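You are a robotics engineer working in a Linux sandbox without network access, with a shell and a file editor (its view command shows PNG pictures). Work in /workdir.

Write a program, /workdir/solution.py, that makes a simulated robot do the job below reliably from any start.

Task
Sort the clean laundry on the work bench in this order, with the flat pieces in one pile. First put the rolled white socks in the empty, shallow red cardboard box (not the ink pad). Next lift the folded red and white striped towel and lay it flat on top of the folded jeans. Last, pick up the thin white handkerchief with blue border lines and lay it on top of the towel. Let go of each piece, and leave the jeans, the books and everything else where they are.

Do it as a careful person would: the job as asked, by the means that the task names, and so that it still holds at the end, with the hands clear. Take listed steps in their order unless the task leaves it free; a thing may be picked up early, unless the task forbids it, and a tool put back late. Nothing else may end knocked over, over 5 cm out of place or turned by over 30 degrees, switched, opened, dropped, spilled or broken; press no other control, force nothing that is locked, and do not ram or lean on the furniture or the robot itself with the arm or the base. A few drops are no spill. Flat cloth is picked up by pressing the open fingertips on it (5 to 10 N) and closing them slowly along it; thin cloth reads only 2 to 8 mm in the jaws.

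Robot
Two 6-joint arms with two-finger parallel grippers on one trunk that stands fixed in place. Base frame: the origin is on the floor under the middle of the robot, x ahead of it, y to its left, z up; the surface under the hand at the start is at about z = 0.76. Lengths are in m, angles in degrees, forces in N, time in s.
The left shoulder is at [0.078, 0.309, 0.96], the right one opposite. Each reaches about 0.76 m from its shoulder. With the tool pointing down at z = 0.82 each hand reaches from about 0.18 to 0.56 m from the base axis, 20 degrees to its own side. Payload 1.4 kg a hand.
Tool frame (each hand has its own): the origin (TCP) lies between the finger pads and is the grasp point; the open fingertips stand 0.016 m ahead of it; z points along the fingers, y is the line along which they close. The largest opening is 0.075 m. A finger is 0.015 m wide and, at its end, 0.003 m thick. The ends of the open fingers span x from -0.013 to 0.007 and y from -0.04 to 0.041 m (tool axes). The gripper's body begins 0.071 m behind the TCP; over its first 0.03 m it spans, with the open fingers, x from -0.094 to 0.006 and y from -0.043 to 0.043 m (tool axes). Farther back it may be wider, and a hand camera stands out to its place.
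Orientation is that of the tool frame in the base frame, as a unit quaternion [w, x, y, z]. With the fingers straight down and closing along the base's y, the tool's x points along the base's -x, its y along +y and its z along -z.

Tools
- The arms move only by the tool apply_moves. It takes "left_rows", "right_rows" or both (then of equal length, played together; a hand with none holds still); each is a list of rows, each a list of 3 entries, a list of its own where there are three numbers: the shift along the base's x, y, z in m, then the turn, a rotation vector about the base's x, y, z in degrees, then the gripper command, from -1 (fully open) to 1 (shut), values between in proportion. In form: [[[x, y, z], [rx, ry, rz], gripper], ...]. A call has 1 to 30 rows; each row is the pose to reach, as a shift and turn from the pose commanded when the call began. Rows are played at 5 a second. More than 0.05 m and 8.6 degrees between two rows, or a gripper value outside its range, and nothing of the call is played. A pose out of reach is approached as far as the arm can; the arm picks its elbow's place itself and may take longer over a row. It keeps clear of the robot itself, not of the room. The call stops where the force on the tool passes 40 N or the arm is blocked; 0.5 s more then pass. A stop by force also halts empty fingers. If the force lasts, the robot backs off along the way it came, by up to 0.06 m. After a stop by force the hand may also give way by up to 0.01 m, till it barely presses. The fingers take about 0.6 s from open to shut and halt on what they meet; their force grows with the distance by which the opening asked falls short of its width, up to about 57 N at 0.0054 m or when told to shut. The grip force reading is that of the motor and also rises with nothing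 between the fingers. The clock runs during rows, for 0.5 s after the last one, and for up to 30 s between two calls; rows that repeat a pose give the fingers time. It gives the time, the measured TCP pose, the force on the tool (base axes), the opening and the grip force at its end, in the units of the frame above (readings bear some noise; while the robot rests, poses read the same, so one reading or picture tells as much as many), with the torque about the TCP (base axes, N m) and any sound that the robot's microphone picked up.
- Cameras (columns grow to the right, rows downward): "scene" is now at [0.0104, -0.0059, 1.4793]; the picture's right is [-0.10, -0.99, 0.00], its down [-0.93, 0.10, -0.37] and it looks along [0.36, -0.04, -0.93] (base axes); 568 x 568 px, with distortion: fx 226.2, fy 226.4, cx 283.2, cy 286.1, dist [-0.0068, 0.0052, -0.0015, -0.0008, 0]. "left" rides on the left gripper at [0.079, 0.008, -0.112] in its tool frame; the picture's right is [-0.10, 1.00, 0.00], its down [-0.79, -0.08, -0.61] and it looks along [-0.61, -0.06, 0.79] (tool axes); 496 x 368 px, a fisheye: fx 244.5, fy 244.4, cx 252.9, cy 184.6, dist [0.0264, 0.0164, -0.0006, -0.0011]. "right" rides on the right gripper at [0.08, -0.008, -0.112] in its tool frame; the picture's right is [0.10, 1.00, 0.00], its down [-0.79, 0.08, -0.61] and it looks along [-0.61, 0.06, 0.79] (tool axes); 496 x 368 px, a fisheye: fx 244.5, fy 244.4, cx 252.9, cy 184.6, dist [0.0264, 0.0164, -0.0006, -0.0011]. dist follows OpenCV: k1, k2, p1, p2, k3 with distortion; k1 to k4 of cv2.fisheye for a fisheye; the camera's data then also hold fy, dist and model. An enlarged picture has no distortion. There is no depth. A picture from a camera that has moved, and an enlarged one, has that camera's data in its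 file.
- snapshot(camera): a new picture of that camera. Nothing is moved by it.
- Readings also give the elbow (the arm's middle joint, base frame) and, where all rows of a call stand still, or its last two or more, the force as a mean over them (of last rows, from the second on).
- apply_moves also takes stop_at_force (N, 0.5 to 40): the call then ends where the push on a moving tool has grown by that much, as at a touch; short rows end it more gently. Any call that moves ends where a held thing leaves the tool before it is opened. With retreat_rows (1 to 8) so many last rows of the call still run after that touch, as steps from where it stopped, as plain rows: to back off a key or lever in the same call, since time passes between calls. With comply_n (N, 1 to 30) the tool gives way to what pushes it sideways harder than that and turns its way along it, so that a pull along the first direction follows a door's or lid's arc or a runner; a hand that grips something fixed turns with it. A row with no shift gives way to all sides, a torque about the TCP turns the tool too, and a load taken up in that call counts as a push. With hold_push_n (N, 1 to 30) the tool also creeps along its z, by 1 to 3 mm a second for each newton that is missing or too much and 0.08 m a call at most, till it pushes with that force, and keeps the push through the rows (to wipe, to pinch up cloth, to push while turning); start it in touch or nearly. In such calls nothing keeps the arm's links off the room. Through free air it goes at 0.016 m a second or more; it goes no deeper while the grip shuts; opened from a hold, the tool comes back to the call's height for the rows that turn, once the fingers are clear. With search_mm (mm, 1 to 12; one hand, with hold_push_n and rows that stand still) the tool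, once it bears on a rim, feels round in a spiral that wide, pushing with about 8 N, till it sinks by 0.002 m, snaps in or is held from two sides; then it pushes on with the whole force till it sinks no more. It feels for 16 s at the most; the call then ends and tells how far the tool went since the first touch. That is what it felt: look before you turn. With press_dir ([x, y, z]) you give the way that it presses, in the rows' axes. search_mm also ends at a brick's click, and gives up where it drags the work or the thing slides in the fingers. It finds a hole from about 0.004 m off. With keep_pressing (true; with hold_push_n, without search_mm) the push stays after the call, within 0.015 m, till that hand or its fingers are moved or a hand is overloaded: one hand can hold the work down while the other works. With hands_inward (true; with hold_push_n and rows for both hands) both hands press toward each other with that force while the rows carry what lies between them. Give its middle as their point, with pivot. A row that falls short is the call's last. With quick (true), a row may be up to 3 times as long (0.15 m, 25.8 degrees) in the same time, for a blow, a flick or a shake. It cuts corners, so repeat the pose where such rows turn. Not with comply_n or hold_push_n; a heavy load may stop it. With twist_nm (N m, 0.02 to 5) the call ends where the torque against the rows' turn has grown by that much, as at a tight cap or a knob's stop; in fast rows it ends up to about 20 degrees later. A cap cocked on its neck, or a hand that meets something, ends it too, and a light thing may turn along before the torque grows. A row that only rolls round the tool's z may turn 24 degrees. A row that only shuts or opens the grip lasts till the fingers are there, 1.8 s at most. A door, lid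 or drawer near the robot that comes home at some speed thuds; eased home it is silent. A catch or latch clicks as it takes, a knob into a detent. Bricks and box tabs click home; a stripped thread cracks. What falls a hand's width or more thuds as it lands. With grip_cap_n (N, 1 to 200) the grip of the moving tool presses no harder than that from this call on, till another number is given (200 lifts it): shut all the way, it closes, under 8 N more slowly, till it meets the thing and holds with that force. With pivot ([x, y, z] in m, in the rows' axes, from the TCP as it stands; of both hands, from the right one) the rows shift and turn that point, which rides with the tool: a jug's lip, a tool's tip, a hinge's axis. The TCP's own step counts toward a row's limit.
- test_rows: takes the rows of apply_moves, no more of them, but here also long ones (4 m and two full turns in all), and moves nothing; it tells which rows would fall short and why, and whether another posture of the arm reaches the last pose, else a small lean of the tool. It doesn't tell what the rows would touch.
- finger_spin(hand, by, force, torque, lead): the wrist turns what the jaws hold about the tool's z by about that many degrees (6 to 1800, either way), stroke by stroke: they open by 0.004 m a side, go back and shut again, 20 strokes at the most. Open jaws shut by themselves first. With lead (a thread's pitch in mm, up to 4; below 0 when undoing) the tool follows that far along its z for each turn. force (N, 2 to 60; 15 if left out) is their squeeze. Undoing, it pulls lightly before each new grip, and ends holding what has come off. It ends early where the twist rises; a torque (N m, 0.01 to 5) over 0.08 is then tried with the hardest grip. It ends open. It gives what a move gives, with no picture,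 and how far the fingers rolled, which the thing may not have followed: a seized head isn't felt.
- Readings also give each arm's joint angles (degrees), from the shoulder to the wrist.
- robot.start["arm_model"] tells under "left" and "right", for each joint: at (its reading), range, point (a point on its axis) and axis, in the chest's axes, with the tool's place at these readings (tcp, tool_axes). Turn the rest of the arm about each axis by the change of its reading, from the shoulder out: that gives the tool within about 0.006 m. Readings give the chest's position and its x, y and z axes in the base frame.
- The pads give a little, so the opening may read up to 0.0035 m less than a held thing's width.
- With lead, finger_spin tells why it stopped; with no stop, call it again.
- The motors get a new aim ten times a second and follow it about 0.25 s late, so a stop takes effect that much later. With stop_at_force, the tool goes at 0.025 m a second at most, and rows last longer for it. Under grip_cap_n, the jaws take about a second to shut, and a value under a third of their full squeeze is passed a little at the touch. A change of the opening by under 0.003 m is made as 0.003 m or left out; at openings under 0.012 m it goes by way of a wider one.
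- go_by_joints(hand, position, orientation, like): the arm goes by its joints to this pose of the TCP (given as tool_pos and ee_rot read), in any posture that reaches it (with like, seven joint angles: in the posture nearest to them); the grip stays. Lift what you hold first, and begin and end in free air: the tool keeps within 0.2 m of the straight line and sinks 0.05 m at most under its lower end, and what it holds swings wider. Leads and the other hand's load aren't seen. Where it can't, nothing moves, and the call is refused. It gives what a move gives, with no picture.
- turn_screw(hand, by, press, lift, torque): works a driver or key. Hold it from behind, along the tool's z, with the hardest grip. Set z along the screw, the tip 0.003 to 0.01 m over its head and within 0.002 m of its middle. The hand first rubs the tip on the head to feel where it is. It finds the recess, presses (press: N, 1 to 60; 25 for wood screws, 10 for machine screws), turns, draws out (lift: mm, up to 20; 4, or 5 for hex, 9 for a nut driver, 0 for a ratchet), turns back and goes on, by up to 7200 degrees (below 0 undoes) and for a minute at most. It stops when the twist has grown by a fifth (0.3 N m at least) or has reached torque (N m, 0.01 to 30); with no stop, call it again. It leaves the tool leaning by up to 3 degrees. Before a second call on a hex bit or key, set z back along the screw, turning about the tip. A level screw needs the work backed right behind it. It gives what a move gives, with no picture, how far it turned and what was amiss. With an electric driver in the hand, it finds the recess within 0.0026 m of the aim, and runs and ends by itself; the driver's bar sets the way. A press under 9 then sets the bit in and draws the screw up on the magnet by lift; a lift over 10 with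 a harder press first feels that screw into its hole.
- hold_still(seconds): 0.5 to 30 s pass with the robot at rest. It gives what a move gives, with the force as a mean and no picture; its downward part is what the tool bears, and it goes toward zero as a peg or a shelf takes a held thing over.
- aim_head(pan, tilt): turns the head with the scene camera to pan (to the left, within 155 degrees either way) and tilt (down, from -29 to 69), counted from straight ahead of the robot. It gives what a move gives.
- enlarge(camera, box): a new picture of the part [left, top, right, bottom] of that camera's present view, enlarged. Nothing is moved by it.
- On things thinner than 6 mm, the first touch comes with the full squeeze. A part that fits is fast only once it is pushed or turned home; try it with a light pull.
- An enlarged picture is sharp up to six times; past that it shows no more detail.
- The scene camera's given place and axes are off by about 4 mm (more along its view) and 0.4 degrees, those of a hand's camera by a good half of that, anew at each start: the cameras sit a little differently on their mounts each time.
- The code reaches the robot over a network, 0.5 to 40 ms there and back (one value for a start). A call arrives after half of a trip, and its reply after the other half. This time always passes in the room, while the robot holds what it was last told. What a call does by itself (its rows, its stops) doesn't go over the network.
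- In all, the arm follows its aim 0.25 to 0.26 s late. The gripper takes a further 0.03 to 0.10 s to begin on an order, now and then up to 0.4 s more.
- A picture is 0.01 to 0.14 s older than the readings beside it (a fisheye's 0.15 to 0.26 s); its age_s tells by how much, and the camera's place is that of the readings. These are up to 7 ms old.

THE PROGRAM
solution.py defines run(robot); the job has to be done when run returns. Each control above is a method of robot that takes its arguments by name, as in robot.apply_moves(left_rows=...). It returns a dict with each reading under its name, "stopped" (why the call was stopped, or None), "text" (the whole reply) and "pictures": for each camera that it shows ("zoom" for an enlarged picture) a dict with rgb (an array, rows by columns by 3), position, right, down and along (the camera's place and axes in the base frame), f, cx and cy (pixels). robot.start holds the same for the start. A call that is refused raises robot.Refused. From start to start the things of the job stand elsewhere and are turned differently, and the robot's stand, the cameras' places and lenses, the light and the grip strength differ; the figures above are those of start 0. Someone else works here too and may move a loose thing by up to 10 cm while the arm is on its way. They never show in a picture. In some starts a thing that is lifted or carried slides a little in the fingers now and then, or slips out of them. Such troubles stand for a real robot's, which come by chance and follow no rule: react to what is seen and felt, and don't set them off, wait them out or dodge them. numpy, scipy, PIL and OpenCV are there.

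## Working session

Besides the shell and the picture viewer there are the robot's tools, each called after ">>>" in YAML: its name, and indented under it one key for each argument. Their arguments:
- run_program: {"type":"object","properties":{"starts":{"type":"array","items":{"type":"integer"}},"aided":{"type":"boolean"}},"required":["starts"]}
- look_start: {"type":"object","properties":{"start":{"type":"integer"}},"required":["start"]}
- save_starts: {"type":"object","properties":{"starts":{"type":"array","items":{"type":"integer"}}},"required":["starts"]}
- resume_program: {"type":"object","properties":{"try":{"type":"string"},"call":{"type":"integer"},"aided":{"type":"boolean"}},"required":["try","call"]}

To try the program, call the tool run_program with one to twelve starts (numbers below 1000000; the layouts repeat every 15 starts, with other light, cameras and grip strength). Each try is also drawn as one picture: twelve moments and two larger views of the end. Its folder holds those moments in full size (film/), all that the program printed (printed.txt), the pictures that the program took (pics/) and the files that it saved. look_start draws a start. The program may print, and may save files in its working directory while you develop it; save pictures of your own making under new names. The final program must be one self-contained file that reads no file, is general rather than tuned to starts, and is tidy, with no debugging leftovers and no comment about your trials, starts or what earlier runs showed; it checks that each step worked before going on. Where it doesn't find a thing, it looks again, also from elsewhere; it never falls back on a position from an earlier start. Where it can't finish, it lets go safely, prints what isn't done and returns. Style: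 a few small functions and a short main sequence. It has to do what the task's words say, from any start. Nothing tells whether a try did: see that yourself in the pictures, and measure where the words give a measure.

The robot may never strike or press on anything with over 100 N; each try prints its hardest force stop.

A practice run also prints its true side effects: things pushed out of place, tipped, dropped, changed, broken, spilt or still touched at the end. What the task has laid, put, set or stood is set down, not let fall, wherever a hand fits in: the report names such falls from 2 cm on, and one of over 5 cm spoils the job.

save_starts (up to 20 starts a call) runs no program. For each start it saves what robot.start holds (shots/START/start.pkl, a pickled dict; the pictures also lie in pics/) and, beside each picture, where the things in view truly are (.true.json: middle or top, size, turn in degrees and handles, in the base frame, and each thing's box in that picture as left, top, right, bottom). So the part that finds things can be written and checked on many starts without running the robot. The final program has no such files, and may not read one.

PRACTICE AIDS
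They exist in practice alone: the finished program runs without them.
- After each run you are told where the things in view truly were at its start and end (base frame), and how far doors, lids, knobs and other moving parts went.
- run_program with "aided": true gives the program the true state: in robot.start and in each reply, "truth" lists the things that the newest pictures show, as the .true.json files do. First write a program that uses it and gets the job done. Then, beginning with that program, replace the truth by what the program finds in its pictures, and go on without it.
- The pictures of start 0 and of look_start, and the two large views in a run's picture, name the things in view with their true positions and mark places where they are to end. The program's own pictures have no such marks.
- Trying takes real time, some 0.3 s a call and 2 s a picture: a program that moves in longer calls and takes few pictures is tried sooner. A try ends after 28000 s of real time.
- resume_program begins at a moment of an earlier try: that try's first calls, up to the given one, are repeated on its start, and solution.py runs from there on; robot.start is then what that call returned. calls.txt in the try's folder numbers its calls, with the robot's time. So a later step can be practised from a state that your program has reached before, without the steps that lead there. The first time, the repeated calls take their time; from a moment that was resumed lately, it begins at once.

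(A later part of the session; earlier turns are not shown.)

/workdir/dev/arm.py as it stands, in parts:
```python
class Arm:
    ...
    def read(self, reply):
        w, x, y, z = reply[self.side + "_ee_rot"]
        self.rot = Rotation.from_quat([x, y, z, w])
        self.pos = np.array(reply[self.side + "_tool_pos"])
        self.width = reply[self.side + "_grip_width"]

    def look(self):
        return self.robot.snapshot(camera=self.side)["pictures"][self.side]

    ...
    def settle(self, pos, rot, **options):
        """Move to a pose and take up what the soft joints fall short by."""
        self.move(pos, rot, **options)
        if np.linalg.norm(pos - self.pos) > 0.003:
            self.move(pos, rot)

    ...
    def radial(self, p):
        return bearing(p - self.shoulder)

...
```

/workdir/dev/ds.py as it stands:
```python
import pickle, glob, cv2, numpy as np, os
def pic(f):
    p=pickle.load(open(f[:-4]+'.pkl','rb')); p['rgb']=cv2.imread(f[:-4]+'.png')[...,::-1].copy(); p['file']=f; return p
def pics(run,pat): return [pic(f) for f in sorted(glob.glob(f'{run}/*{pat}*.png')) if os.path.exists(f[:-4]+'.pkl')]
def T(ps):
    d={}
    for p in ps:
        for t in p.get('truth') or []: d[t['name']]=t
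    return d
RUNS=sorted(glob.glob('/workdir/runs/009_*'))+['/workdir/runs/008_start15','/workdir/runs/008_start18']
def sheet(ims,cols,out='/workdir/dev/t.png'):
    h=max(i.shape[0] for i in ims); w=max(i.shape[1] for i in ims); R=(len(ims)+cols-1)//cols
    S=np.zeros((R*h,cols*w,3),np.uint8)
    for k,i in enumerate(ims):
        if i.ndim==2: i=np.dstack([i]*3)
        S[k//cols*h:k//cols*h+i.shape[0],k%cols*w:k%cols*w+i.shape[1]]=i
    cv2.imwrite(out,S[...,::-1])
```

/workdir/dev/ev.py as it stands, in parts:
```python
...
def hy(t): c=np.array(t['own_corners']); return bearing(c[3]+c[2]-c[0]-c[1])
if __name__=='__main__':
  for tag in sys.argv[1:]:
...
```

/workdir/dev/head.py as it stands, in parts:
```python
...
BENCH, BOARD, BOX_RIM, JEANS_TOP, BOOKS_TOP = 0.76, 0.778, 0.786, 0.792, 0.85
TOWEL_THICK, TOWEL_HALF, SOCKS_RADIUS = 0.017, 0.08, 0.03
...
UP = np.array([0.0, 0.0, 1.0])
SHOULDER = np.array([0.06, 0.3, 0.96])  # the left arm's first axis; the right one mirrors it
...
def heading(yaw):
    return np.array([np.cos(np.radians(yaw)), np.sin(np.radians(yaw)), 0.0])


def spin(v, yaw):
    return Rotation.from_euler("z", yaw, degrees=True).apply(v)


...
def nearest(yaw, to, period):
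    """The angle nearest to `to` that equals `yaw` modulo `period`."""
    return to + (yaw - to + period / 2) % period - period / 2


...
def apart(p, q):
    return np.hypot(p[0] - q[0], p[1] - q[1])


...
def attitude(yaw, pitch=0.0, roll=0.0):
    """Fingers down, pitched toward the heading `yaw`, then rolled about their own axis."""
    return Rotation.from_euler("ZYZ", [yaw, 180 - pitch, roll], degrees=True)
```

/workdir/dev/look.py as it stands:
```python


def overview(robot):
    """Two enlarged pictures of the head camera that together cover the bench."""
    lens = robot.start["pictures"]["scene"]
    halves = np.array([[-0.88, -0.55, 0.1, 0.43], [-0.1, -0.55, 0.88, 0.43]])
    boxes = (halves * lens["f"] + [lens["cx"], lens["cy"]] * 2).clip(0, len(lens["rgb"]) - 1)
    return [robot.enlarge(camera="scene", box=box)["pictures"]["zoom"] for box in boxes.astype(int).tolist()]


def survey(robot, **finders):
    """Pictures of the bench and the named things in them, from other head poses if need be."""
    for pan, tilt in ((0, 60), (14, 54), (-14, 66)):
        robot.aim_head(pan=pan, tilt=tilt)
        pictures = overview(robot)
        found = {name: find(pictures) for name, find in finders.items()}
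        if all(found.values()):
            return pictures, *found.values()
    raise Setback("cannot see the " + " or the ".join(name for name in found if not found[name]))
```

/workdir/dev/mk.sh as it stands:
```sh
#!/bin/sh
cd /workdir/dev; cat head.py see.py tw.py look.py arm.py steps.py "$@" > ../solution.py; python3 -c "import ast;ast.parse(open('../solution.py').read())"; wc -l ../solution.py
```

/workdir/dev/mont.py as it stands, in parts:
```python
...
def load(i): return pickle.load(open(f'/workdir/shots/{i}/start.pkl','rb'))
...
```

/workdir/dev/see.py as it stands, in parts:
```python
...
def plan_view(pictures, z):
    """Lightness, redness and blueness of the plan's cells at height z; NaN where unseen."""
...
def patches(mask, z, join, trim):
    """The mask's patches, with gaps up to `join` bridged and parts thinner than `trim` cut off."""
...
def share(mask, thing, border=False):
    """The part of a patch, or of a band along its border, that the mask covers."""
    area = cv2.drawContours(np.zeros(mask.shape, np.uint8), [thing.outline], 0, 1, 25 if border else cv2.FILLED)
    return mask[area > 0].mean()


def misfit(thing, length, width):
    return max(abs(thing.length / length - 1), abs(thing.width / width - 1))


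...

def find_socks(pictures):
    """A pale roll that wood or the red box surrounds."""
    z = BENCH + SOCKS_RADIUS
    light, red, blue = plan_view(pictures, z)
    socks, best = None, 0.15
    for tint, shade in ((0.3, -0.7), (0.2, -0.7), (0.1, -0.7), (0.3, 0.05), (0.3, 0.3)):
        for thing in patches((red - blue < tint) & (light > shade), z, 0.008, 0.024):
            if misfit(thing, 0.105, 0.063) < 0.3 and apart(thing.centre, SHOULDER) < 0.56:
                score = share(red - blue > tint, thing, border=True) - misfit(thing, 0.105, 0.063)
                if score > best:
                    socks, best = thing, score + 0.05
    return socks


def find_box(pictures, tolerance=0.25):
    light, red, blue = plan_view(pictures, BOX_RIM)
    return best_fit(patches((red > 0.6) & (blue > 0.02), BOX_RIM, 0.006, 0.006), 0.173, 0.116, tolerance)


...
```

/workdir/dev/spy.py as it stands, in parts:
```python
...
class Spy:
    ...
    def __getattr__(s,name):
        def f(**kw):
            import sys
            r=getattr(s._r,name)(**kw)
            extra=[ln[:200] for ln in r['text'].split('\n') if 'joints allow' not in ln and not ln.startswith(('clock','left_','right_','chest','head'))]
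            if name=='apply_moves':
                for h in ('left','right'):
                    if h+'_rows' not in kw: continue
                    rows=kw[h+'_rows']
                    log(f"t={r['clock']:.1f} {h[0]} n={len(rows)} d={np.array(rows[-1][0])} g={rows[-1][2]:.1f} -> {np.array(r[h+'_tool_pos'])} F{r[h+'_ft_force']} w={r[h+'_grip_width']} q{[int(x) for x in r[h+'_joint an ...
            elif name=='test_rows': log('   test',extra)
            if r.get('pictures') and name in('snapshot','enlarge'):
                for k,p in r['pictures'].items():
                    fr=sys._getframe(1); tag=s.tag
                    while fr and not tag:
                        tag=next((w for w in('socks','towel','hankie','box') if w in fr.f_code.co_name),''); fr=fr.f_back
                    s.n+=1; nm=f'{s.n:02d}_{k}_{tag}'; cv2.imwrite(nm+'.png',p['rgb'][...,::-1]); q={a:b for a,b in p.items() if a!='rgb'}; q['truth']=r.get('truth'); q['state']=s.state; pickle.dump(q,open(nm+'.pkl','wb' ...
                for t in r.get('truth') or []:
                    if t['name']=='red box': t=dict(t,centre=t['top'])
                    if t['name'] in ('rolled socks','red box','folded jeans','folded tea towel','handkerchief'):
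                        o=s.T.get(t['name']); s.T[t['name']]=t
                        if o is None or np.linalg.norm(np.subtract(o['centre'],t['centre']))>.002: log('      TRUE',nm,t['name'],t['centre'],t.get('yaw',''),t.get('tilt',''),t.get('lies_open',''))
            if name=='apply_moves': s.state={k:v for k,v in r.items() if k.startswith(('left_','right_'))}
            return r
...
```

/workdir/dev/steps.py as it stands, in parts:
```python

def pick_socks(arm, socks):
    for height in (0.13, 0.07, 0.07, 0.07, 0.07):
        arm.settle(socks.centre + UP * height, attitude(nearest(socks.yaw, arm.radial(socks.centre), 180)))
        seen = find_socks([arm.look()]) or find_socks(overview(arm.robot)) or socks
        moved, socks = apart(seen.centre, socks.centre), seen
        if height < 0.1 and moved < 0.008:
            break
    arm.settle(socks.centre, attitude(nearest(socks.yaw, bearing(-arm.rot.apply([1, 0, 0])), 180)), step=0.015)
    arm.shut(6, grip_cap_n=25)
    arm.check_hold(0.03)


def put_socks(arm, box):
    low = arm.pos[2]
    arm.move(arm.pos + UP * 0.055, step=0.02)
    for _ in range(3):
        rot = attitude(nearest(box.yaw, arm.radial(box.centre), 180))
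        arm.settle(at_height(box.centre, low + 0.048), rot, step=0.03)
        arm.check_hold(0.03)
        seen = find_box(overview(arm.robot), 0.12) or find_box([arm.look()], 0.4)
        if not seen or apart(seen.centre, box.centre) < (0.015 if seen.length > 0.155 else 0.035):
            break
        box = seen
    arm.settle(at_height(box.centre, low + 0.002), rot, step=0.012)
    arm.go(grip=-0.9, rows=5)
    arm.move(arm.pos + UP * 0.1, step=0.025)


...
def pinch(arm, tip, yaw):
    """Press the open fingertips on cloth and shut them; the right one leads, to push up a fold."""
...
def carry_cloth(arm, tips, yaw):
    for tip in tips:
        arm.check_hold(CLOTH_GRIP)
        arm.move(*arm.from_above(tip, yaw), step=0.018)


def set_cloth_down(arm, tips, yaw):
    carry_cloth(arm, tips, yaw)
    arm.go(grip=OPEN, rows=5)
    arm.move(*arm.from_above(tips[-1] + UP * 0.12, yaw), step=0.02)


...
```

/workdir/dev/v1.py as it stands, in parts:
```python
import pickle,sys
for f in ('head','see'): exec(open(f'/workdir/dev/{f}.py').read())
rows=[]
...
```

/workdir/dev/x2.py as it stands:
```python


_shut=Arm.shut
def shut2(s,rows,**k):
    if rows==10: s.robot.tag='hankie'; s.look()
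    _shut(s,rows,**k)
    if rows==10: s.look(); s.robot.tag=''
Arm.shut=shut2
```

View /workdir/dev/t.png

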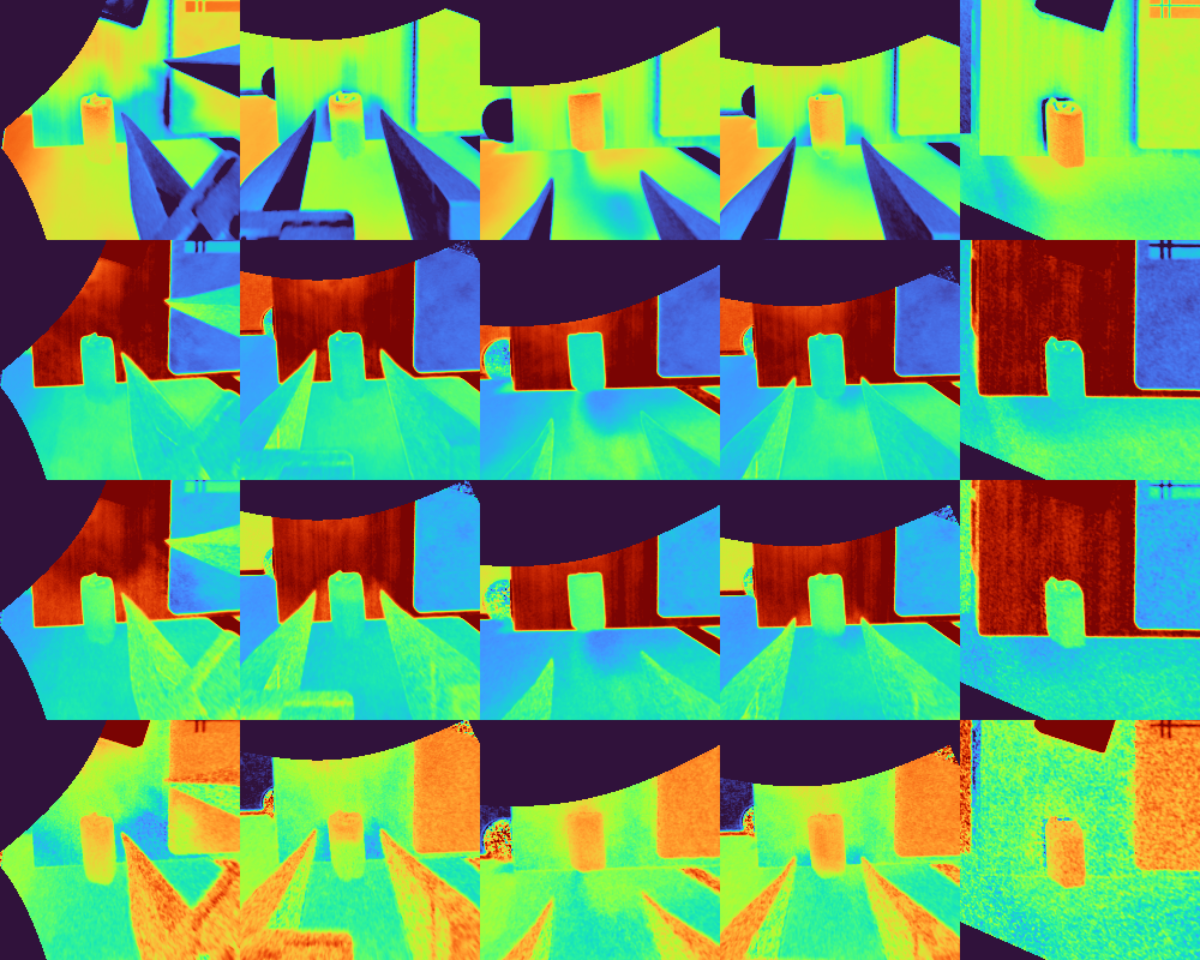

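```bash
cd /workdir/dev; cat > ev4.py <<'E'
import sys,re
from ds import *
for f in ('head','see'): exec(open(f'/workdir/dev/{f}.py').read())
from multiprocessing import Pool
def sets():
    for r in sorted(glob.glob('/workdir/runs/0*')):
        if r.split('/')[-1][:3] in ('016','017'): continue
        fs=[f for f in sorted(glob.glob(r+'/*.png')) if os.path.exists(f[:-4]+'.pkl') and re.search(r'zoom_socks|left_socks|zoom_s[01]',f)]
        i=0
        while i<len(fs):
            n=2 if 'zoom' in fs[i] else 1
            yield fs[i:i+n]; i+=n
def cands(fs):
    ps=[pic(f) for f in fs]; z=.79
    light,red,blue=plan_view(ps,z); tint=red-blue; pale=(tint<.3)&(light>-.7)
    out=[]
    for k,m in enumerate((True,tint<.2,tint<.1,red+blue>-.09,red+blue>-.06,red>0,light>.05,light>.3)):
        for t in patches(pale&m,z,.008,.024):
            if misfit(t,.105,.063)<.3 and apart(t.centre,SHOULDER)<.56:
                out.append((k,t.centre,t.yaw,misfit(t,.105,.063),share(tint>.3,t,True),share(red>-0.01,t),share(red+blue>-.09,t)))
    tr=T(ps).get('rolled socks'); old=find_socks(ps)
    return fs[0][14:],out,tr and tr['centre'],old and old.centre
if __name__=='__main__':
    with Pool(4) as p: R=p.map(cands,list(sets()))
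    pickle.dump(R,open('cands.pkl','wb')); print(len(R))
E
time python3 ev4.py; cat > ev5.py <<'E'
import pickle,numpy as np
np.set_printoptions(precision=3,suppress=True)
R=pickle.load(open('cands.pkl','rb')); good=[]
for f,c,tr,old in R:
    ref=tr if tr is not None else old
    if 'start75' in f and 4<=int(f.split('/')[1][:2])<=15: ref=[.335,.465]
    if ref is None:
        if c: print('noref',f,[(x[0],x[1][:2],*np.round(x[3:],2).tolist()) for x in c])
        continue
    ok=[x for x in c if np.hypot(*(x[1][:2]-ref[:2]))<.06]
    for x in c:
        if not any(x is y for y in ok) and x[4]>.1: print('FALSE',f,x[0],x[1][:2],np.round(x[3:],2))
    if ok: b=max(ok,key=lambda x:x[4]-x[3]); good.append((b[4]-b[3],f,b[0],np.round(b[3:],2)))
    elif tr is None or tr[2]<.8: print('MISS',f)
    if 'start75' in f: print('  ',f,[(x[0],x[1][:2],round(x[2]),round(x[4]-x[3],2)) for x in ok])
good.sort(key=lambda g:g[0])
for g in good[:10]: print(g)
print(len(good),np.min([g[3] for g in good],0))
E
python3 ev5.py | cut -c1-330
```

```text
242
FALSE 008_start15/04_left_socks.png 6 [0.544 0.459] [0.14 0.14 0.01 1.  ]
FALSE 008_start15/08_zoom_s1.png 2 [0.315 0.543] [0.28 0.22 0.6  1.  ]
FALSE 008_start17/02_zoom_s0.png 2 [0.421 0.528] [0.16 0.22 0.38 0.99]
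FALSE 008_start18/02_zoom_s0.png 5 [0.295 0.676] [0.27 0.29 1.   0.96]
FALSE 008_start18/02_zoom_s0.png 6 [0.2   0.667] [0.24 0.17 0.56 1.  ]
FALSE 008_start18/04_left_socks.png 0 [0.294 0.672] [0.14 0.24 1.   1.  ]
FALSE 008_start18/04_left_socks.png 1 [0.294 0.673] [0.17 0.22 1.   1.  ]
FALSE 008_start18/04_left_socks.png 2 [0.285 0.676] [0.27 0.19 1.   1.  ]
FALSE 008_start18/04_left_socks.png 3 [0.294 0.672] [0.14 0.24 1.   1.  ]
FALSE 008_start18/04_left_socks.png 5 [0.294 0.672] [0.14 0.24 1.   1.  ]
FALSE 009_start31/02_zoom_s0L.png 0 [0.157 0.534] [0.24 0.26 0.79 0.98]
FALSE 009_start31/02_zoom_s0L.png 3 [0.157 0.534] [0.24 0.26 0.79 0.98]
FALSE 009_start31/02_zoom_s0L.png 4 [0.156 0.533] [0.27 0.22 0.8  0.99]
FALSE 009_start31/04_left_socks.png 2 [0.311 0.671] [0.2  0.23 0.96 0.99]
FALSE 009_start31/04_left_socks.png 3 [0.325 0.669] [0.1  0.28 0.97 0.93]
FALSE 009_start31/05_left_socks.png 0 [0.316 0.663] [0.24 0.27 1.   0.92]
FALSE 009_start31/05_left_socks.png 0 [0.43  0.666] [0.12 0.16 0.97 0.45]
FALSE 009_start31/05_left_socks.png 1 [0.431 0.675] [0.24 0.16 1.   0.38]
FALSE 009_start31/05_left_socks.png 1 [0.313 0.663] [0.28 0.25 1.   0.93]
FALSE 009_start31/05_left_socks.png 3 [0.313 0.663] [0.28 0.26 1.   0.93]
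FALSE 009_start31/05_left_socks.png 5 [0.43  0.671] [0.12 0.17 1.   0.42]
FALSE 009_start31/08_zoom_s1L.png 0 [0.156 0.534] [0.27 0.26 0.81 0.99]
FALSE 009_start31/08_zoom_s1L.png 3 [0.156 0.534] [0.27 0.26 0.81 0.99]
FALSE 009_start32/02_zoom_s0L.png 6 [0.378 0.54 ] [0.14 0.25 0.04 0.04]
FALSE 009_start32/05_left_socks.png 2 [0.577 0.446] [0.21 0.17 0.06 1.  ]
FALSE 009_start32/05_left_socks.png 4 [0.578 0.448] [0.25 0.17 0.11 1.  ]
FALSE 009_start32/08_zoom_s1L.png 6 [0.378 0.537] [0.26 0.26 0.04 0.4 ]
FALSE 009_start34/08_zoom_s1L.png 2 [0.351 0.621] [0.21 0.23 0.33 0.04]
FALSE 009_start35/04_left_socks.png 4 [0.159 0.634] [0.27 0.2  0.02 1.  ]
FALSE 009_start35/04_left_socks.png 5 [0.388 0.673] [0.17 0.22 1.   0.19]
FALSE 009_start35/05_left_socks.png 2 [0.424 0.601] [0.29 0.19 0.05 1.  ]
FALSE 009_start36/02_zoom_s0L.png 6 [0.336 0.598] [0.25 0.2  0.02 0.26]
FALSE 009_start36/04_left_socks.png 5 [0.201 0.013] [0.28 0.28 1.   0.01]
FALSE 009_start36/06_left_socks.png 2 [0.335 0.59 ] [0.24 0.19 0.21 0.59]
FALSE 009_start36/06_left_socks.png 6 [0.494 0.317] [0.26 0.12 0.27 1.  ]
FALSE 009_start36/09_zoom_s1L.png 3 [0.339 0.607] [0.14 0.21 0.1  0.54]
FALSE 009_start37/02_zoom_s0L.png 2 [0.3  0.66] [0.26 0.26 0.41 0.5 ]
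FALSE 009_start37/04_left_socks.png 1 [0.451 0.539] [0.2  0.23 0.13 1.  ]
FALSE 009_start37/04_left_socks.png 2 [0.451 0.54 ] [0.26 0.22 0.08 1.  ]
FALSE 009_start37/04_left_socks.png 3 [0.441 0.548] [0.11 0.23 0.19 1.  ]
FALSE 009_start37/04_left_socks.png 4 [0.451 0.54 ] [0.18 0.23 0.17 1.  ]
FALSE 009_start37/08_zoom_s1L.png 3 [0.305 0.66 ] [0.25 0.28 0.75 0.98]
FALSE 009_start38/05_left_socks.png 1 [0.504 0.611] [0.27 0.19 1.   0.06]
FALSE 009_start38/05_left_socks.png 5 [0.45  0.408] [0.28 0.11 0.98 1.  ]
FALSE 009_start39/02_zoom_s0L.png 3 [0.35  0.494] [0.16 0.23 0.04 0.81]
FALSE 009_start39/02_zoom_s0L.png 6 [0.334 0.495] [0.14 0.22 0.03 0.66]
FALSE 009_start39/05_left_socks.png 1 [0.335 0.451] [0.21 0.13 1.   1.  ]
FALSE 009_start39/05_left_socks.png 2 [0.335 0.451] [0.21 0.13 1.   1.  ]
FALSE 009_start39/05_left_socks.png 2 [0.528 0.362] [0.12 0.2  0.09 1.  ]
FALSE 009_start39/05_left_socks.png 3 [0.339 0.458] [0.19 0.12 1.   1.  ]
FALSE 009_start39/05_left_socks.png 3 [0.528 0.364] [0.15 0.2  0.15 1.  ]
FALSE 009_start39/05_left_socks.png 4 [0.335 0.451] [0.21 0.13 1.   1.  ]
FALSE 009_start39/05_left_socks.png 4 [0.527 0.363] [0.12 0.2  0.12 1.  ]
FALSE 009_start39/05_left_socks.png 5 [0.341 0.455] [0.22 0.12 1.   1.  ]
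FALSE 009_start39/08_zoom_s1L.png 3 [0.359 0.484] [0.29 0.28 0.07 0.69]
FALSE 009_start39/08_zoom_s1L.png 6 [0.336 0.492] [0.26 0.22 0.03 0.51]
FALSE 009_start40/04_left_socks.png 6 [0.413 0.232] [0.15 0.36 0.06 0.  ]
FALSE 009_start40/04_left_socks.png 6 [0.468 0.143] [0.15 0.15 0.89 1.  ]
FALSE 009_start40/04_left_socks.png 7 [0.413 0.232] [0.15 0.36 0.05 0.  ]
FALSE 009_start40/05_left_socks.png 1 [0.429 0.677] [0.3  0.14 0.16 0.6 ]
FALSE 009_start40/05_left_socks.png 1 [0.353 0.591] [0.22 0.1  0.   0.14]
FALSE 009_start40/05_left_socks.png 2 [0.467 0.361] [0.25 0.22 0.19 1.  ]
FALSE 009_start40/05_left_socks.png 2 [0.179 0.176] [0.24 0.25 0.03 0.27]
FALSE 009_start40/05_left_socks.png 6 [0.466 0.363] [0.28 0.22 0.15 1.  ]
FALSE 009_start40/08_zoom_s1L.png 2 [0.143 0.103] [0.24 0.22 1.   1.  ]
FALSE 009_start41/08_zoom_s1L.png 2 [0.38  0.579] [0.24 0.23 0.87 0.27]
FALSE 009_start42/04_left_socks.png 2 [ 0.293 -0.042] [0.11 0.28 1.   1.  ]
FALSE 009_start42/04_left_socks.png 6 [ 0.279 -0.075] [0.11 0.4  1.   1.  ]
FALSE 009_start43/04_left_socks.png 0 [0.265 0.262] [0.18 0.44 0.55 0.  ]
FALSE 009_start43/04_left_socks.png 6 [0.265 0.262] [0.18 0.44 0.55 0.  ]
FALSE 009_start43/04_left_socks.png 7 [0.265 0.262] [0.2  0.44 0.54 0.  ]
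FALSE 012_start54/01_zoom_s0.png 4 [0.389 0.487] [0.28 0.23 0.03 1.  ]
FALSE 012_start54/01_zoom_s0.png 4 [0.219 0.405] [0.09 0.18 0.01 1.  ]
FALSE 012_start54/01_zoom_s0.png 6 [0.371 0.495] [0.29 0.2  0.02 1.  ]
FALSE 013_start36/08_zoom_socks.png 3 [0.428 0.598] [0.09 0.25 0.9  0.52]
FALSE 013_start43/03_left_socks.png 1 [0.267 0.264] [0.2  0.25 0.02 0.01]
FALSE 013_start43/03_left_socks.png 7 [0.365 0.25 ] [0.28 0.55 0.71 0.  ]
FALSE 013_start43/03_left_socks.png 7 [0.267 0.272] [0.08 0.33 0.16 0.01]
noref 013_start43/06_zoom_socks.png [(6, array([0.175, 0.557]), 0.27, 0.05, 0.0, 1.0), (7, array([0.518, 0.268]), 0.13, 0.03, 0.36, 1.0), (7, array([0.552, 0.095]), 0.24, 0.0, 0.6, 1.0)]
FALSE 013_start47/03_left_socks.png 6 [0.481 0.527] [0.24 0.16 0.18 0.  ]
FALSE 013_start47/04_left_socks.png 2 [0.58  0.452] [0.26 0.16 0.09 0.97]
FALSE 013_start47/04_left_socks.png 3 [0.58  0.453] [0.26 0.16 0.11 1.  ]
FALSE 013_start47/04_left_socks.png 4 [0.58  0.453] [0.25 0.16 0.1  1.  ]
noref 013_start47/05_zoom_socks.png [(5, array([0.155, 0.437]), 0.2, 0.0, 0.93, 0.99)]
FALSE 013_start48/03_left_socks.png 2 [0.197 0.663] [0.14 0.2  0.06 0.93]
FALSE 013_start48/03_left_socks.png 4 [0.179 0.665] [0.28 0.18 0.06 1.  ]
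FALSE 013_start48/03_left_socks.png 6 [0.207 0.663] [0.22 0.22 0.18 0.86]
FALSE 013_start48/04_left_socks.png 5 [0.295 0.669] [0.24 0.2  1.   0.04]
FALSE 013_start48/07_left_socks.png 5 [0.475 0.672] [0.14 0.15 1.   0.14]
FALSE 013_start54/01_zoom_socks.png 4 [0.389 0.487] [0.28 0.23 0.03 1.  ]
FALSE 013_start54/01_zoom_socks.png 4 [0.219 0.405] [0.09 0.18 0.01 1.  ]
FALSE 013_start54/01_zoom_socks.png 6 [0.371 0.495] [0.29 0.2  0.02 1.  ]
FALSE 013_start54/03_left_socks.png 3 [0.467 0.477] [0.28 0.12 0.87 0.87]
FALSE 013_start54/04_left_socks.png 2 [0.528 0.365] [0.04 0.18 0.09 1.  ]
FALSE 013_start54/04_left_socks.png 3 [0.529 0.368] [0.09 0.17 0.17 1.  ]
FALSE 013_start54/04_left_socks.png 4 [0.527 0.366] [0.09 0.18 0.12 1.  ]
noref 013_start54/05_zoom_socks.png [(0, array([0.41 , 0.038]), 0.12, 0.21, 1.0, 1.0), (1, array([0.407, 0.041]), 0.21, 0.19, 1.0, 1.0), (2, array([0.404, 0.044]), 0.24, 0.17, 1.0, 1.0), (3, array([0.41 , 0.038]), 0.12, 0.21, 1.0, 1.0), (4, array([0.41 , 0.038]), 0.12, 0.21, 1.0, 1.0), (5, array([0.41 , 0.038]), 0.12, 0.21, 1.0,
FALSE 013_start54/08_zoom_socks.png 4 [0.394 0.496] [0.07 0.23 0.08 1.  ]
noref 013_start56/05_zoom_socks.png [(5, array([0.608, 0.229]), 0.26, 0.0, 0.99, 1.0)]
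FALSE 015_start60/04_left_socks.png 1 [0.467 0.511] [0.25 0.15 1.   0.04]
FALSE 015_start60/04_left_socks.png 5 [0.467 0.51 ] [0.27 0.16 1.   0.04]
FALSE 015_start60/04_left_socks.png 6 [0.532 0.445] [0.19 0.11 0.03 1.  ]
FALSE 015_start60/04_left_socks.png 7 [0.205 0.518] [0.24 0.12 0.   0.02]
FALSE 015_start61/03_left_socks.png 3 [0.346 0.673] [0.2  0.31 1.   0.94]
FALSE 015_start62/04_left_socks.png 2 [0.579 0.461] [0.07 0.18 0.12 1.  ]
FALSE 015_start62/04_left_socks.png 3 [0.58  0.464] [0.12 0.17 0.22 0.99]
FALSE 015_start62/04_left_socks.png 4 [0.579 0.463] [0.08 0.18 0.17 1.  ]
FALSE 015_start62/07_zoom_socks.png 6 [0.371 0.539] [0.25 0.19 0.02 1.  ]
FALSE 015_start65/03_left_socks.png 6 [0.444 0.603] [0.21 0.12 0.05 1.  ]
FALSE 015_start65/07_left_socks.png 1 [0.501 0.048] [0.28 0.31 0.3  1.  ]
FALSE 015_start66/01_zoom_socks.png 6 [0.325 0.598] [0.28 0.2  0.01 1.  ]
FALSE 015_start66/05_left_socks.png 0 [0.18  0.322] [0.06 0.38 0.99 0.  ]
FALSE 015_start66/05_left_socks.png 5 [0.179 0.322] [0.06 0.37 1.   0.  ]
FALSE 015_start66/05_left_socks.png 6 [0.192 0.311] [0.24 0.37 1.   0.  ]
FALSE 015_start66/05_left_socks.png 6 [0.507 0.252] [0.16 0.15 0.6  1.  ]
FALSE 015_start67/03_left_socks.png 2 [0.469 0.529] [0.27 0.21 0.11 1.  ]
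FALSE 015_start67/03_left_socks.png 3 [0.452 0.542] [0.26 0.21 0.19 1.  ]
FALSE 015_start67/03_left_socks.png 4 [0.451 0.542] [0.25 0.21 0.17 1.  ]
FALSE 015_start67/03_left_socks.png 6 [0.47  0.551] [0.24 0.13 0.11 1.  ]
FALSE 015_start67/04_left_socks.png 2 [0.445 0.545] [0.14 0.2  0.09 0.99]
FALSE 015_start67/04_left_socks.png 3 [0.442 0.542] [0.12 0.22 0.12 1.  ]
FALSE 015_start67/04_left_socks.png 4 [0.442 0.541] [0.14 0.23 0.11 1.  ]
FALSE 015_start67/05_zoom_socks.png 6 [0.555 0.173] [0.14 0.21 0.01 1.  ]
FALSE 015_start68/03_left_socks.png 2 [0.323 0.612] [0.24 0.2  0.34 0.98]
FALSE 015_start68/03_left_socks.png 4 [0.305 0.612] [0.27 0.21 0.11 1.  ]
FALSE 015_start70/01_zoom_socks.png 2 [0.152 0.537] [0.14 0.24 0.28 0.32]
FALSE 015_start70/03_left_socks.png 0 [0.438 0.142] [0.18 0.23 0.4  1.  ]
FALSE 015_start70/03_left_socks.png 1 [0.442 0.125] [0.1  0.22 0.39 1.  ]
FALSE 015_start70/03_left_socks.png 2 [0.439 0.14 ] [0.17 0.2  0.37 1.  ]
FALSE 015_start70/03_left_socks.png 3 [0.438 0.142] [0.18 0.23 0.4  1.  ]
FALSE 015_start70/03_left_socks.png 4 [0.438 0.142] [0.18 0.23 0.4  1.  ]
FALSE 015_start70/03_left_socks.png 7 [0.484 0.322] [0.27 0.18 0.   1.  ]
FALSE 015_start72/03_left_socks.png 0 [0.454 0.113] [0.26 0.16 0.09 1.  ]
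FALSE 015_start72/03_left_socks.png 1 [0.454 0.113] [0.26 0.16 0.09 1.  ]
FALSE 015_start72/03_left_socks.png 2 [0.454 0.113] [0.26 0.16 0.09 1.  ]
FALSE 015_start72/03_left_socks.png 3 [0.454 0.113] [0.26 0.16 0.09 1.  ]
FALSE 015_start72/03_left_socks.png 4 [0.454 0.113] [0.26 0.16 0.09 1.  ]
FALSE 015_start72/08_left_socks.png 0 [0.413 0.243] [0.22 0.12 0.11 0.99]
FALSE 015_start72/08_left_socks.png 1 [0.413 0.243] [0.22 0.12 0.11 0.99]
FALSE 015_start72/08_left_socks.png 2 [0.414 0.244] [0.22 0.11 0.1  0.99]
FALSE 015_start72/08_left_socks.png 3 [0.413 0.243] [0.22 0.12 0.11 0.99]
FALSE 019_start75/01_zoom_socks.png 6 [0.314 0.547] [0.11 0.25 0.03 0.01]
   019_start75/01_zoom_socks.png [(0, array([0.378, 0.407]), 41, np.float64(0.47)), (1, array([0.378, 0.407]), 40, np.float64(0.46)), (2, array([0.378, 0.407]), 41, np.float64(0.45)), (3, array([0.378, 0.407]), 40, np.float64(0.47)), (4, array([0.378, 0.407]), 42, np.float64(0.46)), (5, array([0.378, 0.407]), 41, np.float64(0.47
FALSE 019_start75/03_left_socks.png 2 [0.358 0.532] [0.26 0.19 0.1  0.09]
   019_start75/03_left_socks.png [(0, array([0.376, 0.392]), 39, np.float64(0.57)), (1, array([0.376, 0.392]), 39, np.float64(0.55)), (2, array([0.376, 0.392]), 39, np.float64(0.48)), (3, array([0.376, 0.392]), 39, np.float64(0.57)), (4, array([0.377, 0.391]), 39, np.float64(0.51)), (5, array([0.376, 0.392]), 39, np.float64(0.57
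FALSE 019_start75/04_left_socks.png 1 [0.477 0.515] [0.29 0.15 0.59 0.02]
FALSE 019_start75/04_left_socks.png 6 [0.537 0.443] [0.13 0.1  0.01 1.  ]
FALSE 019_start75/04_left_socks.png 7 [0.205 0.513] [0.13 0.13 0.01 0.  ]
   019_start75/04_left_socks.png [(3, array([0.323, 0.473]), 86, np.float64(0.27)), (4, array([0.32 , 0.463]), 90, np.float64(0.3)), (5, array([0.323, 0.473]), 86, np.float64(0.27))]
   019_start75/05_left_socks.png [(4, array([0.338, 0.422]), 90, np.float64(0.18)), (5, array([0.338, 0.423]), 90, np.float64(0.16)), (7, array([0.338, 0.421]), 90, np.float64(0.2))]
MISS 019_start75/06_left_socks.png
   019_start75/06_left_socks.png []
   019_start75/07_zoom_socks.png [(3, array([0.335, 0.45 ]), 40, np.float64(0.22))]
MISS 019_start75/09_left_socks.png
   019_start75/09_left_socks.png []
   019_start75/10_zoom_socks.png [(4, array([0.339, 0.455]), 62, np.float64(0.2)), (5, array([0.334, 0.468]), 87, np.float64(0.37))]
   019_start75/12_zoom_socks.png [(3, array([0.334, 0.481]), 87, np.float64(0.31)), (4, array([0.336, 0.482]), 85, np.float64(0.31)), (5, array([0.334, 0.481]), 87, np.float64(0.32)), (7, array([0.338, 0.491]), 85, np.float64(0.18))]
   019_start75/14_left_socks.png [(3, array([0.337, 0.463]), 85, np.float64(0.42)), (4, array([0.337, 0.462]), 85, np.float64(0.42)), (5, array([0.337, 0.462]), 85, np.float64(0.42)), (7, array([0.334, 0.463]), 90, np.float64(0.3))]
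   019_start75/15_left_socks.png [(3, array([0.337, 0.466]), 86, np.float64(0.39)), (4, array([0.337, 0.463]), 90, np.float64(0.37)), (5, array([0.337, 0.465]), 86, np.float64(0.4)), (6, array([0.337, 0.462]), 86, np.float64(0.34))]
FALSE 019_start75/18_zoom_socks.png 6 [0.312 0.546] [0.14 0.25 0.03 0.01]
   019_start75/18_zoom_socks.png [(0, array([0.377, 0.212]), 111, np.float64(0.51)), (1, array([0.376, 0.212]), 111, np.float64(0.49)), (2, array([0.376, 0.211]), 111, np.float64(0.47)), (3, array([0.377, 0.212]), 111, np.float64(0.51)), (4, array([0.377, 0.212]), 111, np.float64(0.51)), (5, array([0.377, 0.212]), 111, np.float6
FALSE 019_start76/03_left_socks.png 2 [0.328 0.673] [0.18 0.26 0.27 0.92]
FALSE 019_start76/03_left_socks.png 3 [0.343 0.672] [0.14 0.3  0.45 0.91]
FALSE 019_start76/03_left_socks.png 6 [0.329 0.672] [0.2  0.26 0.27 0.92]
FALSE 019_start76/04_left_socks.png 0 [0.421 0.668] [0.09 0.15 0.98 0.57]
FALSE 019_start76/04_left_socks.png 1 [0.42  0.672] [0.16 0.15 1.   0.53]
FALSE 019_start76/04_left_socks.png 5 [0.42  0.671] [0.1  0.15 1.   0.56]
FALSE 019_start77/03_left_socks.png 5 [0.562 0.543] [0.16 0.11 1.   0.02]
FALSE 019_start77/04_left_socks.png 2 [0.589 0.456] [0.18 0.16 0.12 1.  ]
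FALSE 019_start77/04_left_socks.png 3 [0.589 0.457] [0.19 0.16 0.15 1.  ]
FALSE 019_start77/04_left_socks.png 4 [0.588 0.456] [0.16 0.16 0.13 1.  ]
FALSE 019_start77/07_left_socks.png 1 [ 0.17  -0.009] [0.27 0.19 0.   0.  ]
FALSE 019_start77/07_left_socks.png 1 [ 0.178 -0.088] [0.14 0.16 0.01 0.  ]
FALSE 019_start77/08_zoom_socks.png 5 [ 0.231 -0.233] [0.22 0.36 0.98 0.  ]
FALSE 019_start79/03_left_socks.png 3 [0.333 0.643] [0.23 0.1  0.2  0.84]
FALSE 019_start79/03_left_socks.png 3 [0.433 0.6  ] [0.15 0.18 0.82 0.72]
FALSE 019_start79/05_left_socks.png 2 [0.356 0.603] [0.19 0.18 0.97 0.82]
FALSE 019_start80/04_left_socks.png 5 [0.182 0.661] [0.21 0.18 1.   0.95]
noref 019_start80/05_zoom_socks.png [(6, array([0.433, 0.53 ]), 0.25, 0.18, 0.01, 1.0), (7, array([0.526, 0.228]), 0.17, 0.0, 0.72, 1.0)]
FALSE 019_start80/07_left_socks.png 6 [0.508 0.027] [0.09 0.29 0.43 1.  ]
FALSE 019_start81/03_left_socks.png 5 [0.196 0.129] [0.24 0.31 1.   0.  ]
FALSE 019_start81/04_left_socks.png 0 [0.216 0.14 ] [0.27 0.29 0.93 0.  ]
FALSE 019_start81/04_left_socks.png 6 [0.216 0.139] [0.27 0.29 0.93 0.  ]
FALSE 019_start81/04_left_socks.png 7 [0.216 0.138] [0.28 0.29 0.93 0.  ]
FALSE 019_start81/07_zoom_socks.png 6 [0.362 0.599] [0.28 0.26 0.05 0.51]
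FALSE 019_start82/03_left_socks.png 2 [0.469 0.53 ] [0.21 0.2  0.1  1.  ]
FALSE 019_start82/03_left_socks.png 3 [0.454 0.545] [0.2  0.2  0.21 1.  ]
FALSE 019_start82/03_left_socks.png 4 [0.469 0.532] [0.27 0.2  0.17 1.  ]
FALSE 019_start82/04_left_socks.png 0 [0.321 0.366] [0.1  0.63 0.89 1.  ]
FALSE 019_start82/04_left_socks.png 1 [0.321 0.366] [0.11 0.62 0.89 1.  ]
FALSE 019_start82/04_left_socks.png 2 [0.321 0.366] [0.15 0.59 0.87 1.  ]
FALSE 019_start82/04_left_socks.png 3 [0.321 0.366] [0.1  0.63 0.89 1.  ]
FALSE 019_start82/04_left_socks.png 4 [0.321 0.365] [0.1  0.63 0.89 1.  ]
FALSE 019_start82/04_left_socks.png 5 [0.325 0.378] [0.25 0.53 1.   1.  ]
noref 019_start82/05_left_socks.png [(3, array([0.269, 0.662]), 0.17, 0.22, 0.03, 0.95), (5, array([0.611, 0.351]), 0.27, 0.0, 0.99, 1.0)]
FALSE 019_start82/08_left_socks.png 2 [0.449 0.545] [0.11 0.2  0.13 0.99]
FALSE 019_start82/08_left_socks.png 3 [0.448 0.545] [0.12 0.21 0.16 1.  ]
FALSE 019_start82/08_left_socks.png 4 [0.447 0.544] [0.14 0.21 0.14 1.  ]
noref 019_start82/09_zoom_socks.png [(6, array([0.552, 0.173]), 0.14, 0.2, 0.16, 1.0)]
FALSE 019_start83/03_left_socks.png 2 [0.312 0.622] [0.14 0.19 0.99 1.  ]
FALSE 019_start83/03_left_socks.png 6 [0.302 0.619] [0.17 0.2  0.99 1.  ]
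noref 019_start83/05_zoom_socks.png [(5, array([0.482, 0.402]), 0.15, 0.08, 0.99, 1.0)]
FALSE 019_start84/04_left_socks.png 2 [0.535 0.363] [0.17 0.18 0.14 1.  ]
FALSE 019_start84/04_left_socks.png 4 [0.536 0.366] [0.2  0.18 0.19 1.  ]
FALSE 019_start86/01_zoom_socks.png 6 [0.365 0.588] [0.13 0.21 0.02 0.97]
noref 019_start86/05_zoom_socks.png [(4, array([0.156, 0.545]), 0.17, 0.0, 0.0, 1.0)]
noref 019_start88/05_zoom_socks.png [(5, array([0.55 , 0.253]), 0.27, 0.0, 0.98, 1.0), (7, array([0.566, 0.095]), 0.14, 0.0, 0.67, 1.0)]
(np.float64(0.1524703185407276), '019_start84/06_zoom_socks.png', 0, array([0.08, 0.23, 1.  , 1.  ]))
(np.float64(0.18246046272410538), '019_start82/04_left_socks.png', 3, array([0.02, 0.21, 0.13, 1.  ]))
(np.float64(0.19623552855301762), '019_start75/05_left_socks.png', 7, array([0.22, 0.42, 1.  , 1.  ]))
(np.float64(0.21616228637473622), '019_start75/07_zoom_socks.png', 3, array([0.3 , 0.51, 0.98, 0.95]))
(np.float64(0.23040378292511732), '015_start61/05_zoom_socks.png', 0, array([0.28, 0.51, 0.8 , 1.  ]))
(np.float64(0.24389922173855688), '013_start54/07_left_socks.png', 0, array([0.24, 0.48, 0.93, 1.  ]))
(np.float64(0.27012377121399084), '019_start84/08_left_socks.png', 0, array([0.22, 0.49, 0.73, 1.  ]))
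(np.float64(0.27462176712489905), '009_start40/04_left_socks.png', 3, array([0.07, 0.34, 0.07, 0.99]))
(np.float64(0.2813867166958733), '009_start40/05_left_socks.png', 3, array([0.08, 0.36, 0.14, 0.94]))
(np.float64(0.2940102878987868), '015_start74/01_zoom_socks.png', 6, array([0.09, 0.38, 0.39, 1.  ]))
211 [0.01 0.21 0.07 0.59]
real	0m17.823s
user	0m29.308s
sys	0m5.605s
```

```bash
cd /workdir/runs; for s in 76 77 78 79 80 81 82 83 84 86 88; do echo "## $s $(sed -n '1,/find_towel/p' 019_start$s/log.txt | grep "find_socks\|find_box" | sed 's/array//; s/, 0.79 \]//; s/, 0.786\]//; s/find_socks/S/; s/find_box/B/; s/[][(),]//g' | tr -s ' ' | tr '\n' '|')"; done
```

```text
## 76  S 0.299 0.483 69 0.119 0.059| B 0.28 0.297 9 0.177 0.116| S 0.298 0.481 72 0.099 0.057| S 0.297 0.483 72 0.104 0.056| B 0.28 0.297 9 0.177 0.116| S 0.287 0.294 7 0.103 0.064| B 0.28 0.297 9 0.176 0.117|
## 77  S 0.427 0.29 65 0.112 0.063| B 0.411 0.124 84 0.17 0.117| S 0.431 0.286 66 0.103 0.059| S 0.432 0.291 66 0.108 0.059| B None| B 0.412 0.137 85 0.138 0.114| S 0.408 0.139 83 0.097 0.061| B 0.411 0.124 84 0.17 0.117|
## 78  S 0.24 0.424 90 0.114 0.058| B 0.359 0.276 95 0.171 0.117| S 0.242 0.418 90 0.102 0.058| S 0.244 0.423 90 0.108 0.058| B 0.358 0.275 95 0.171 0.115| S 0.351 0.277 94 0.1 0.067| B 0.358 0.276 94 0.17 0.116|
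## 79  S 0.387 0.456 92 0.114 0.062| B 0.301 0.178 153 0.17 0.116| S 0.383 0.449 90 0.1 0.056| S 0.323 0.445 68 0.096 0.065| S 0.322 0.448 69 0.105 0.057| B 0.301 0.179 153 0.17 0.116| S 0.302 0.182 155 0.099 0.063| B 0.301 0.178 153 0.171 0.117|
## 80  S 0.303 0.481 61 0.119 0.058| B 0.342 0.259 91 0.172 0.117| S 0.307 0.473 60 0.101 0.058| S 0.308 0.475 59 0.106 0.057| B None| B 0.342 0.276 90 0.134 0.106| S 0.336 0.266 94 0.102 0.066| B 0.342 0.259 91 0.172 0.117|
## 81  S 0.376 0.314 157 0.1 0.065| B 0.376 0.152 178 0.174 0.113| S 0.385 0.304 158 0.103 0.06| S 0.386 0.305 157 0.106 0.059| B 0.376 0.153 179 0.175 0.114| S 0.367 0.162 178 0.105 0.06| B 0.376 0.153 178 0.174 0.113|
## 82  S 0.327 0.375 75 0.112 0.059| B 0.365 0.221 92 0.17 0.116| S 0.318 0.363 75 0.102 0.059| S 0.446 0.535 60 0.102 0.062| S None| S 0.327 0.374 76 0.114 0.059| S 0.324 0.369 75 0.108 0.059| B 0.362 0.221 90 0.172 0.114| S 0.365 0.218 93 0.098 0.067| B 0.365 0.222 92 0.17 0.116|
## 83  S 0.305 0.335 166 0.101 0.068| B 0.274 0.202 169 0.17 0.115| S 0.309 0.329 165 0.102 0.059| S 0.314 0.327 166 0.107 0.059| B 0.274 0.202 169 0.171 0.115| S 0.269 0.208 169 0.098 0.063| B 0.274 0.201 169 0.17 0.114|
## 84  S 0.405 0.227 63 0.108 0.058| B 0.31 0.052 4 0.174 0.11| S 0.394 0.233 61 0.1 0.057| S 0.443 0.302 61 0.117 0.055| S 0.44 0.3 0.79 61 0.103 0.056| B None| B 0.301 0.067 180 0.14 0.112| S 0.31 0.036 6 0.099 0.058| B 0.31 0.052 4 0.174 0.109|
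## 86  S 0.395 0.274 48 0.115 0.06| B 0.393 0.123 172 0.176 0.114| S 0.405 0.266 45 0.1 0.057| S 0.402 0.267 45 0.102 0.057| B 0.394 0.123 172 0.176 0.114| S 0.394 0.142 175 0.108 0.058| B 0.394 0.123 172 0.175 0.114|
## 88  S 0.333 0.312 42 0.112 0.058| B 0.336 0.135 168 0.171 0.113| S 0.343 0.316 45 0.101 0.057| S 0.339 0.318 45 0.104 0.057| B 0.336 0.135 168 0.171 0.113| S 0.34 0.15 0.79 165 0.101 0.058| B 0.336 0.135 168 0.171 0.112|
```

```bash
cd /workdir/dev; python3 - <<'E'
s=open('see.py').read()
a=s.index('def find_socks'); b=s.index('def find_box')
s=s[:a]+'''def find_socks(pictures, near=SHOULDER, within=0.56):
    """A pale roll that wood or the red box surrounds; stricter masks part it from pale neighbours."""
    z = BENCH + SOCKS_RADIUS
    light, red, blue = plan_view(pictures, z)
    warmth, green = red - blue, -red - blue
    pale = (warmth < 0.3) & (green < 0.11) & (light > -0.7)
    socks, best = None, 0.22
    for strict in (True, warmth < 0.2, green < 0.08, green < 0.05, red > 0, warmth < 0.1, light > 0.05, light > 0.3):
        for thing in patches(pale & strict, z, 0.008, 0.024):
            if misfit(thing, 0.105, 0.063) < 0.3 and apart(thing.centre, near) < within:
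                score = share(warmth > 0.3, thing, border=True) - misfit(thing, 0.105, 0.063)
                if score > best:
                    socks, best = thing, score + 0.05
    return socks


'''+s[b:]
open('see.py','w').write(s)
s=open('steps.py').read()
a=s.index('def pick_socks'); b=s.index('    arm.settle(socks.centre, attitude(nearest')
s=s[:a]+'''def pick_socks(arm, socks):
    """Come down on the socks, following them with the hand's camera."""
    height = 0.13
    for _ in range(6):
        arm.settle(socks.centre + UP * height, attitude(nearest(socks.yaw, arm.radial(socks.centre), 180)))
        seen = find_socks([arm.look()], socks.centre, 0.15) or socks
        moved, socks = apart(seen.centre, socks.centre), seen
        if height < 0.1 and moved < 0.008:
            break
        height = 0.13 if moved > 0.03 else 0.07
'''+s[b:]
open('steps.py','w').write(s)
E
cat > ev6.py <<'E'
from ev4 import *
np.set_printoptions(precision=3,suppress=True)
def one(fs):
    ps=[pic(f) for f in fs]; tr=T(ps).get('rolled socks'); return fs[0][14:],find_socks(ps),tr,ps[0].get('state')
if __name__=='__main__':
    old={f:o for f,_,_,o in pickle.load(open('cands.pkl','rb'))}
    with Pool(4) as p: R=p.map(one,[s for s in sets() if s[0][14:17]>=(sys.argv[1:] or ['0'])[0]])
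    E={'left':[],'zoom':[]}
    for f,t,tr,st in R:
        if st and .02<st.get('left_grip_width',1)<.06: continue
        if t is None: print('NONE',f); continue
        if tr:
            e=(t.centre-tr['centre'])[:2]; E['left' if 'left' in f else 'zoom'].append([*spin([*e,0],-tr['yaw'])[:2]*1e3,nearest(t.yaw-tr['yaw'],0,180)])
            if np.hypot(*e)>.02: print('ERR',f,e)
        o=old.get(f)
        if o is not None and apart(o,t.centre)>.005: print('DIFF',f,o[:2],t.centre[:2],round(t.yaw),tr and tr['centre'])
    for k in E:
        if E[k]: print(k,len(E[k]),np.std(E[k],0),np.percentile(np.abs(E[k]),95,axis=0))
E
python3 ev6.py
```

```text
ERR 009_start36/05_left_socks.png [ 0.022 -0.018]
ERR 015_start72/04_left_socks.png [0.022 0.009]
DIFF 019_start75/04_left_socks.png [0.345 0.671] [0.323 0.474] 86 None
NONE 019_start75/05_left_socks.png
DIFF 019_start75/07_zoom_socks.png [0.503 0.551] [0.338 0.455] 41 None
NONE 019_start75/09_left_socks.png
DIFF 019_start75/12_zoom_socks.png [0.338 0.491] [0.334 0.482] 87 None
DIFF 019_start75/15_left_socks.png [0.337 0.462] [0.338 0.468] 83 None
DIFF 019_start82/04_left_socks.png [0.446 0.535] [0.321 0.366] 75 None
NONE 019_start82/05_left_socks.png
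left 54 [6.331 5.83  1.791] [11.848 13.785  3.   ]
zoom 63 [6.568 5.113 0.815] [11.989 10.37   1.536]
```

```bash
cd /workdir/dev; cat > x1.py <<'E'


LIFT=0.3
SLOPE=((0.36, 0.27), (0.27, 0.15), (0.16, 0.06), (0, 0.025))
def pick_hankie(arm, hankie):
    yaw, tip = arm.radial(hankie.centre), hankie.centre
    if hankie.width > 0.2:
        yaw = nearest(hankie.yaw + 45, yaw - 20, 90)
        tip = tip + heading(yaw - 90) * 0.1
    pinch(arm, tip, yaw)
    carry_cloth(arm, [tip + UP * 0.08, hankie.centre + [-0.04, -0.06, LIFT]], yaw)
    overview(arm.robot)
    return apart(tip, hankie.centre)


def lay_hankie(arm, offset, towel):
    yaw = arm.radial(towel.centre)
    end = towel.centre + heading(yaw) * 0.012 + heading(yaw - 90) * (1.2 * offset + 0.008)
    set_cloth_down(arm, [end - heading(yaw - 90) * behind + UP * height for behind, height in SLOPE], yaw)
E
sh mk.sh x1.py x2.py spy.py; cat > at.sh <<'E'
# last call before the towel check
for s in "$@"; do echo -n "$s: "; grep aim_head /workdir/runs/$s/calls.txt | tail -3 | head -1 | awk '{print $1-1}'; done
E
sh at.sh 019_start83 019_start77 019_start86 019_start78 019_start84 019_start79
```

```text
588 ../solution.py
019_start83: 46
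019_start77: 49
019_start86: 50
019_start78: 48
019_start84: 55
019_start79: 54
```

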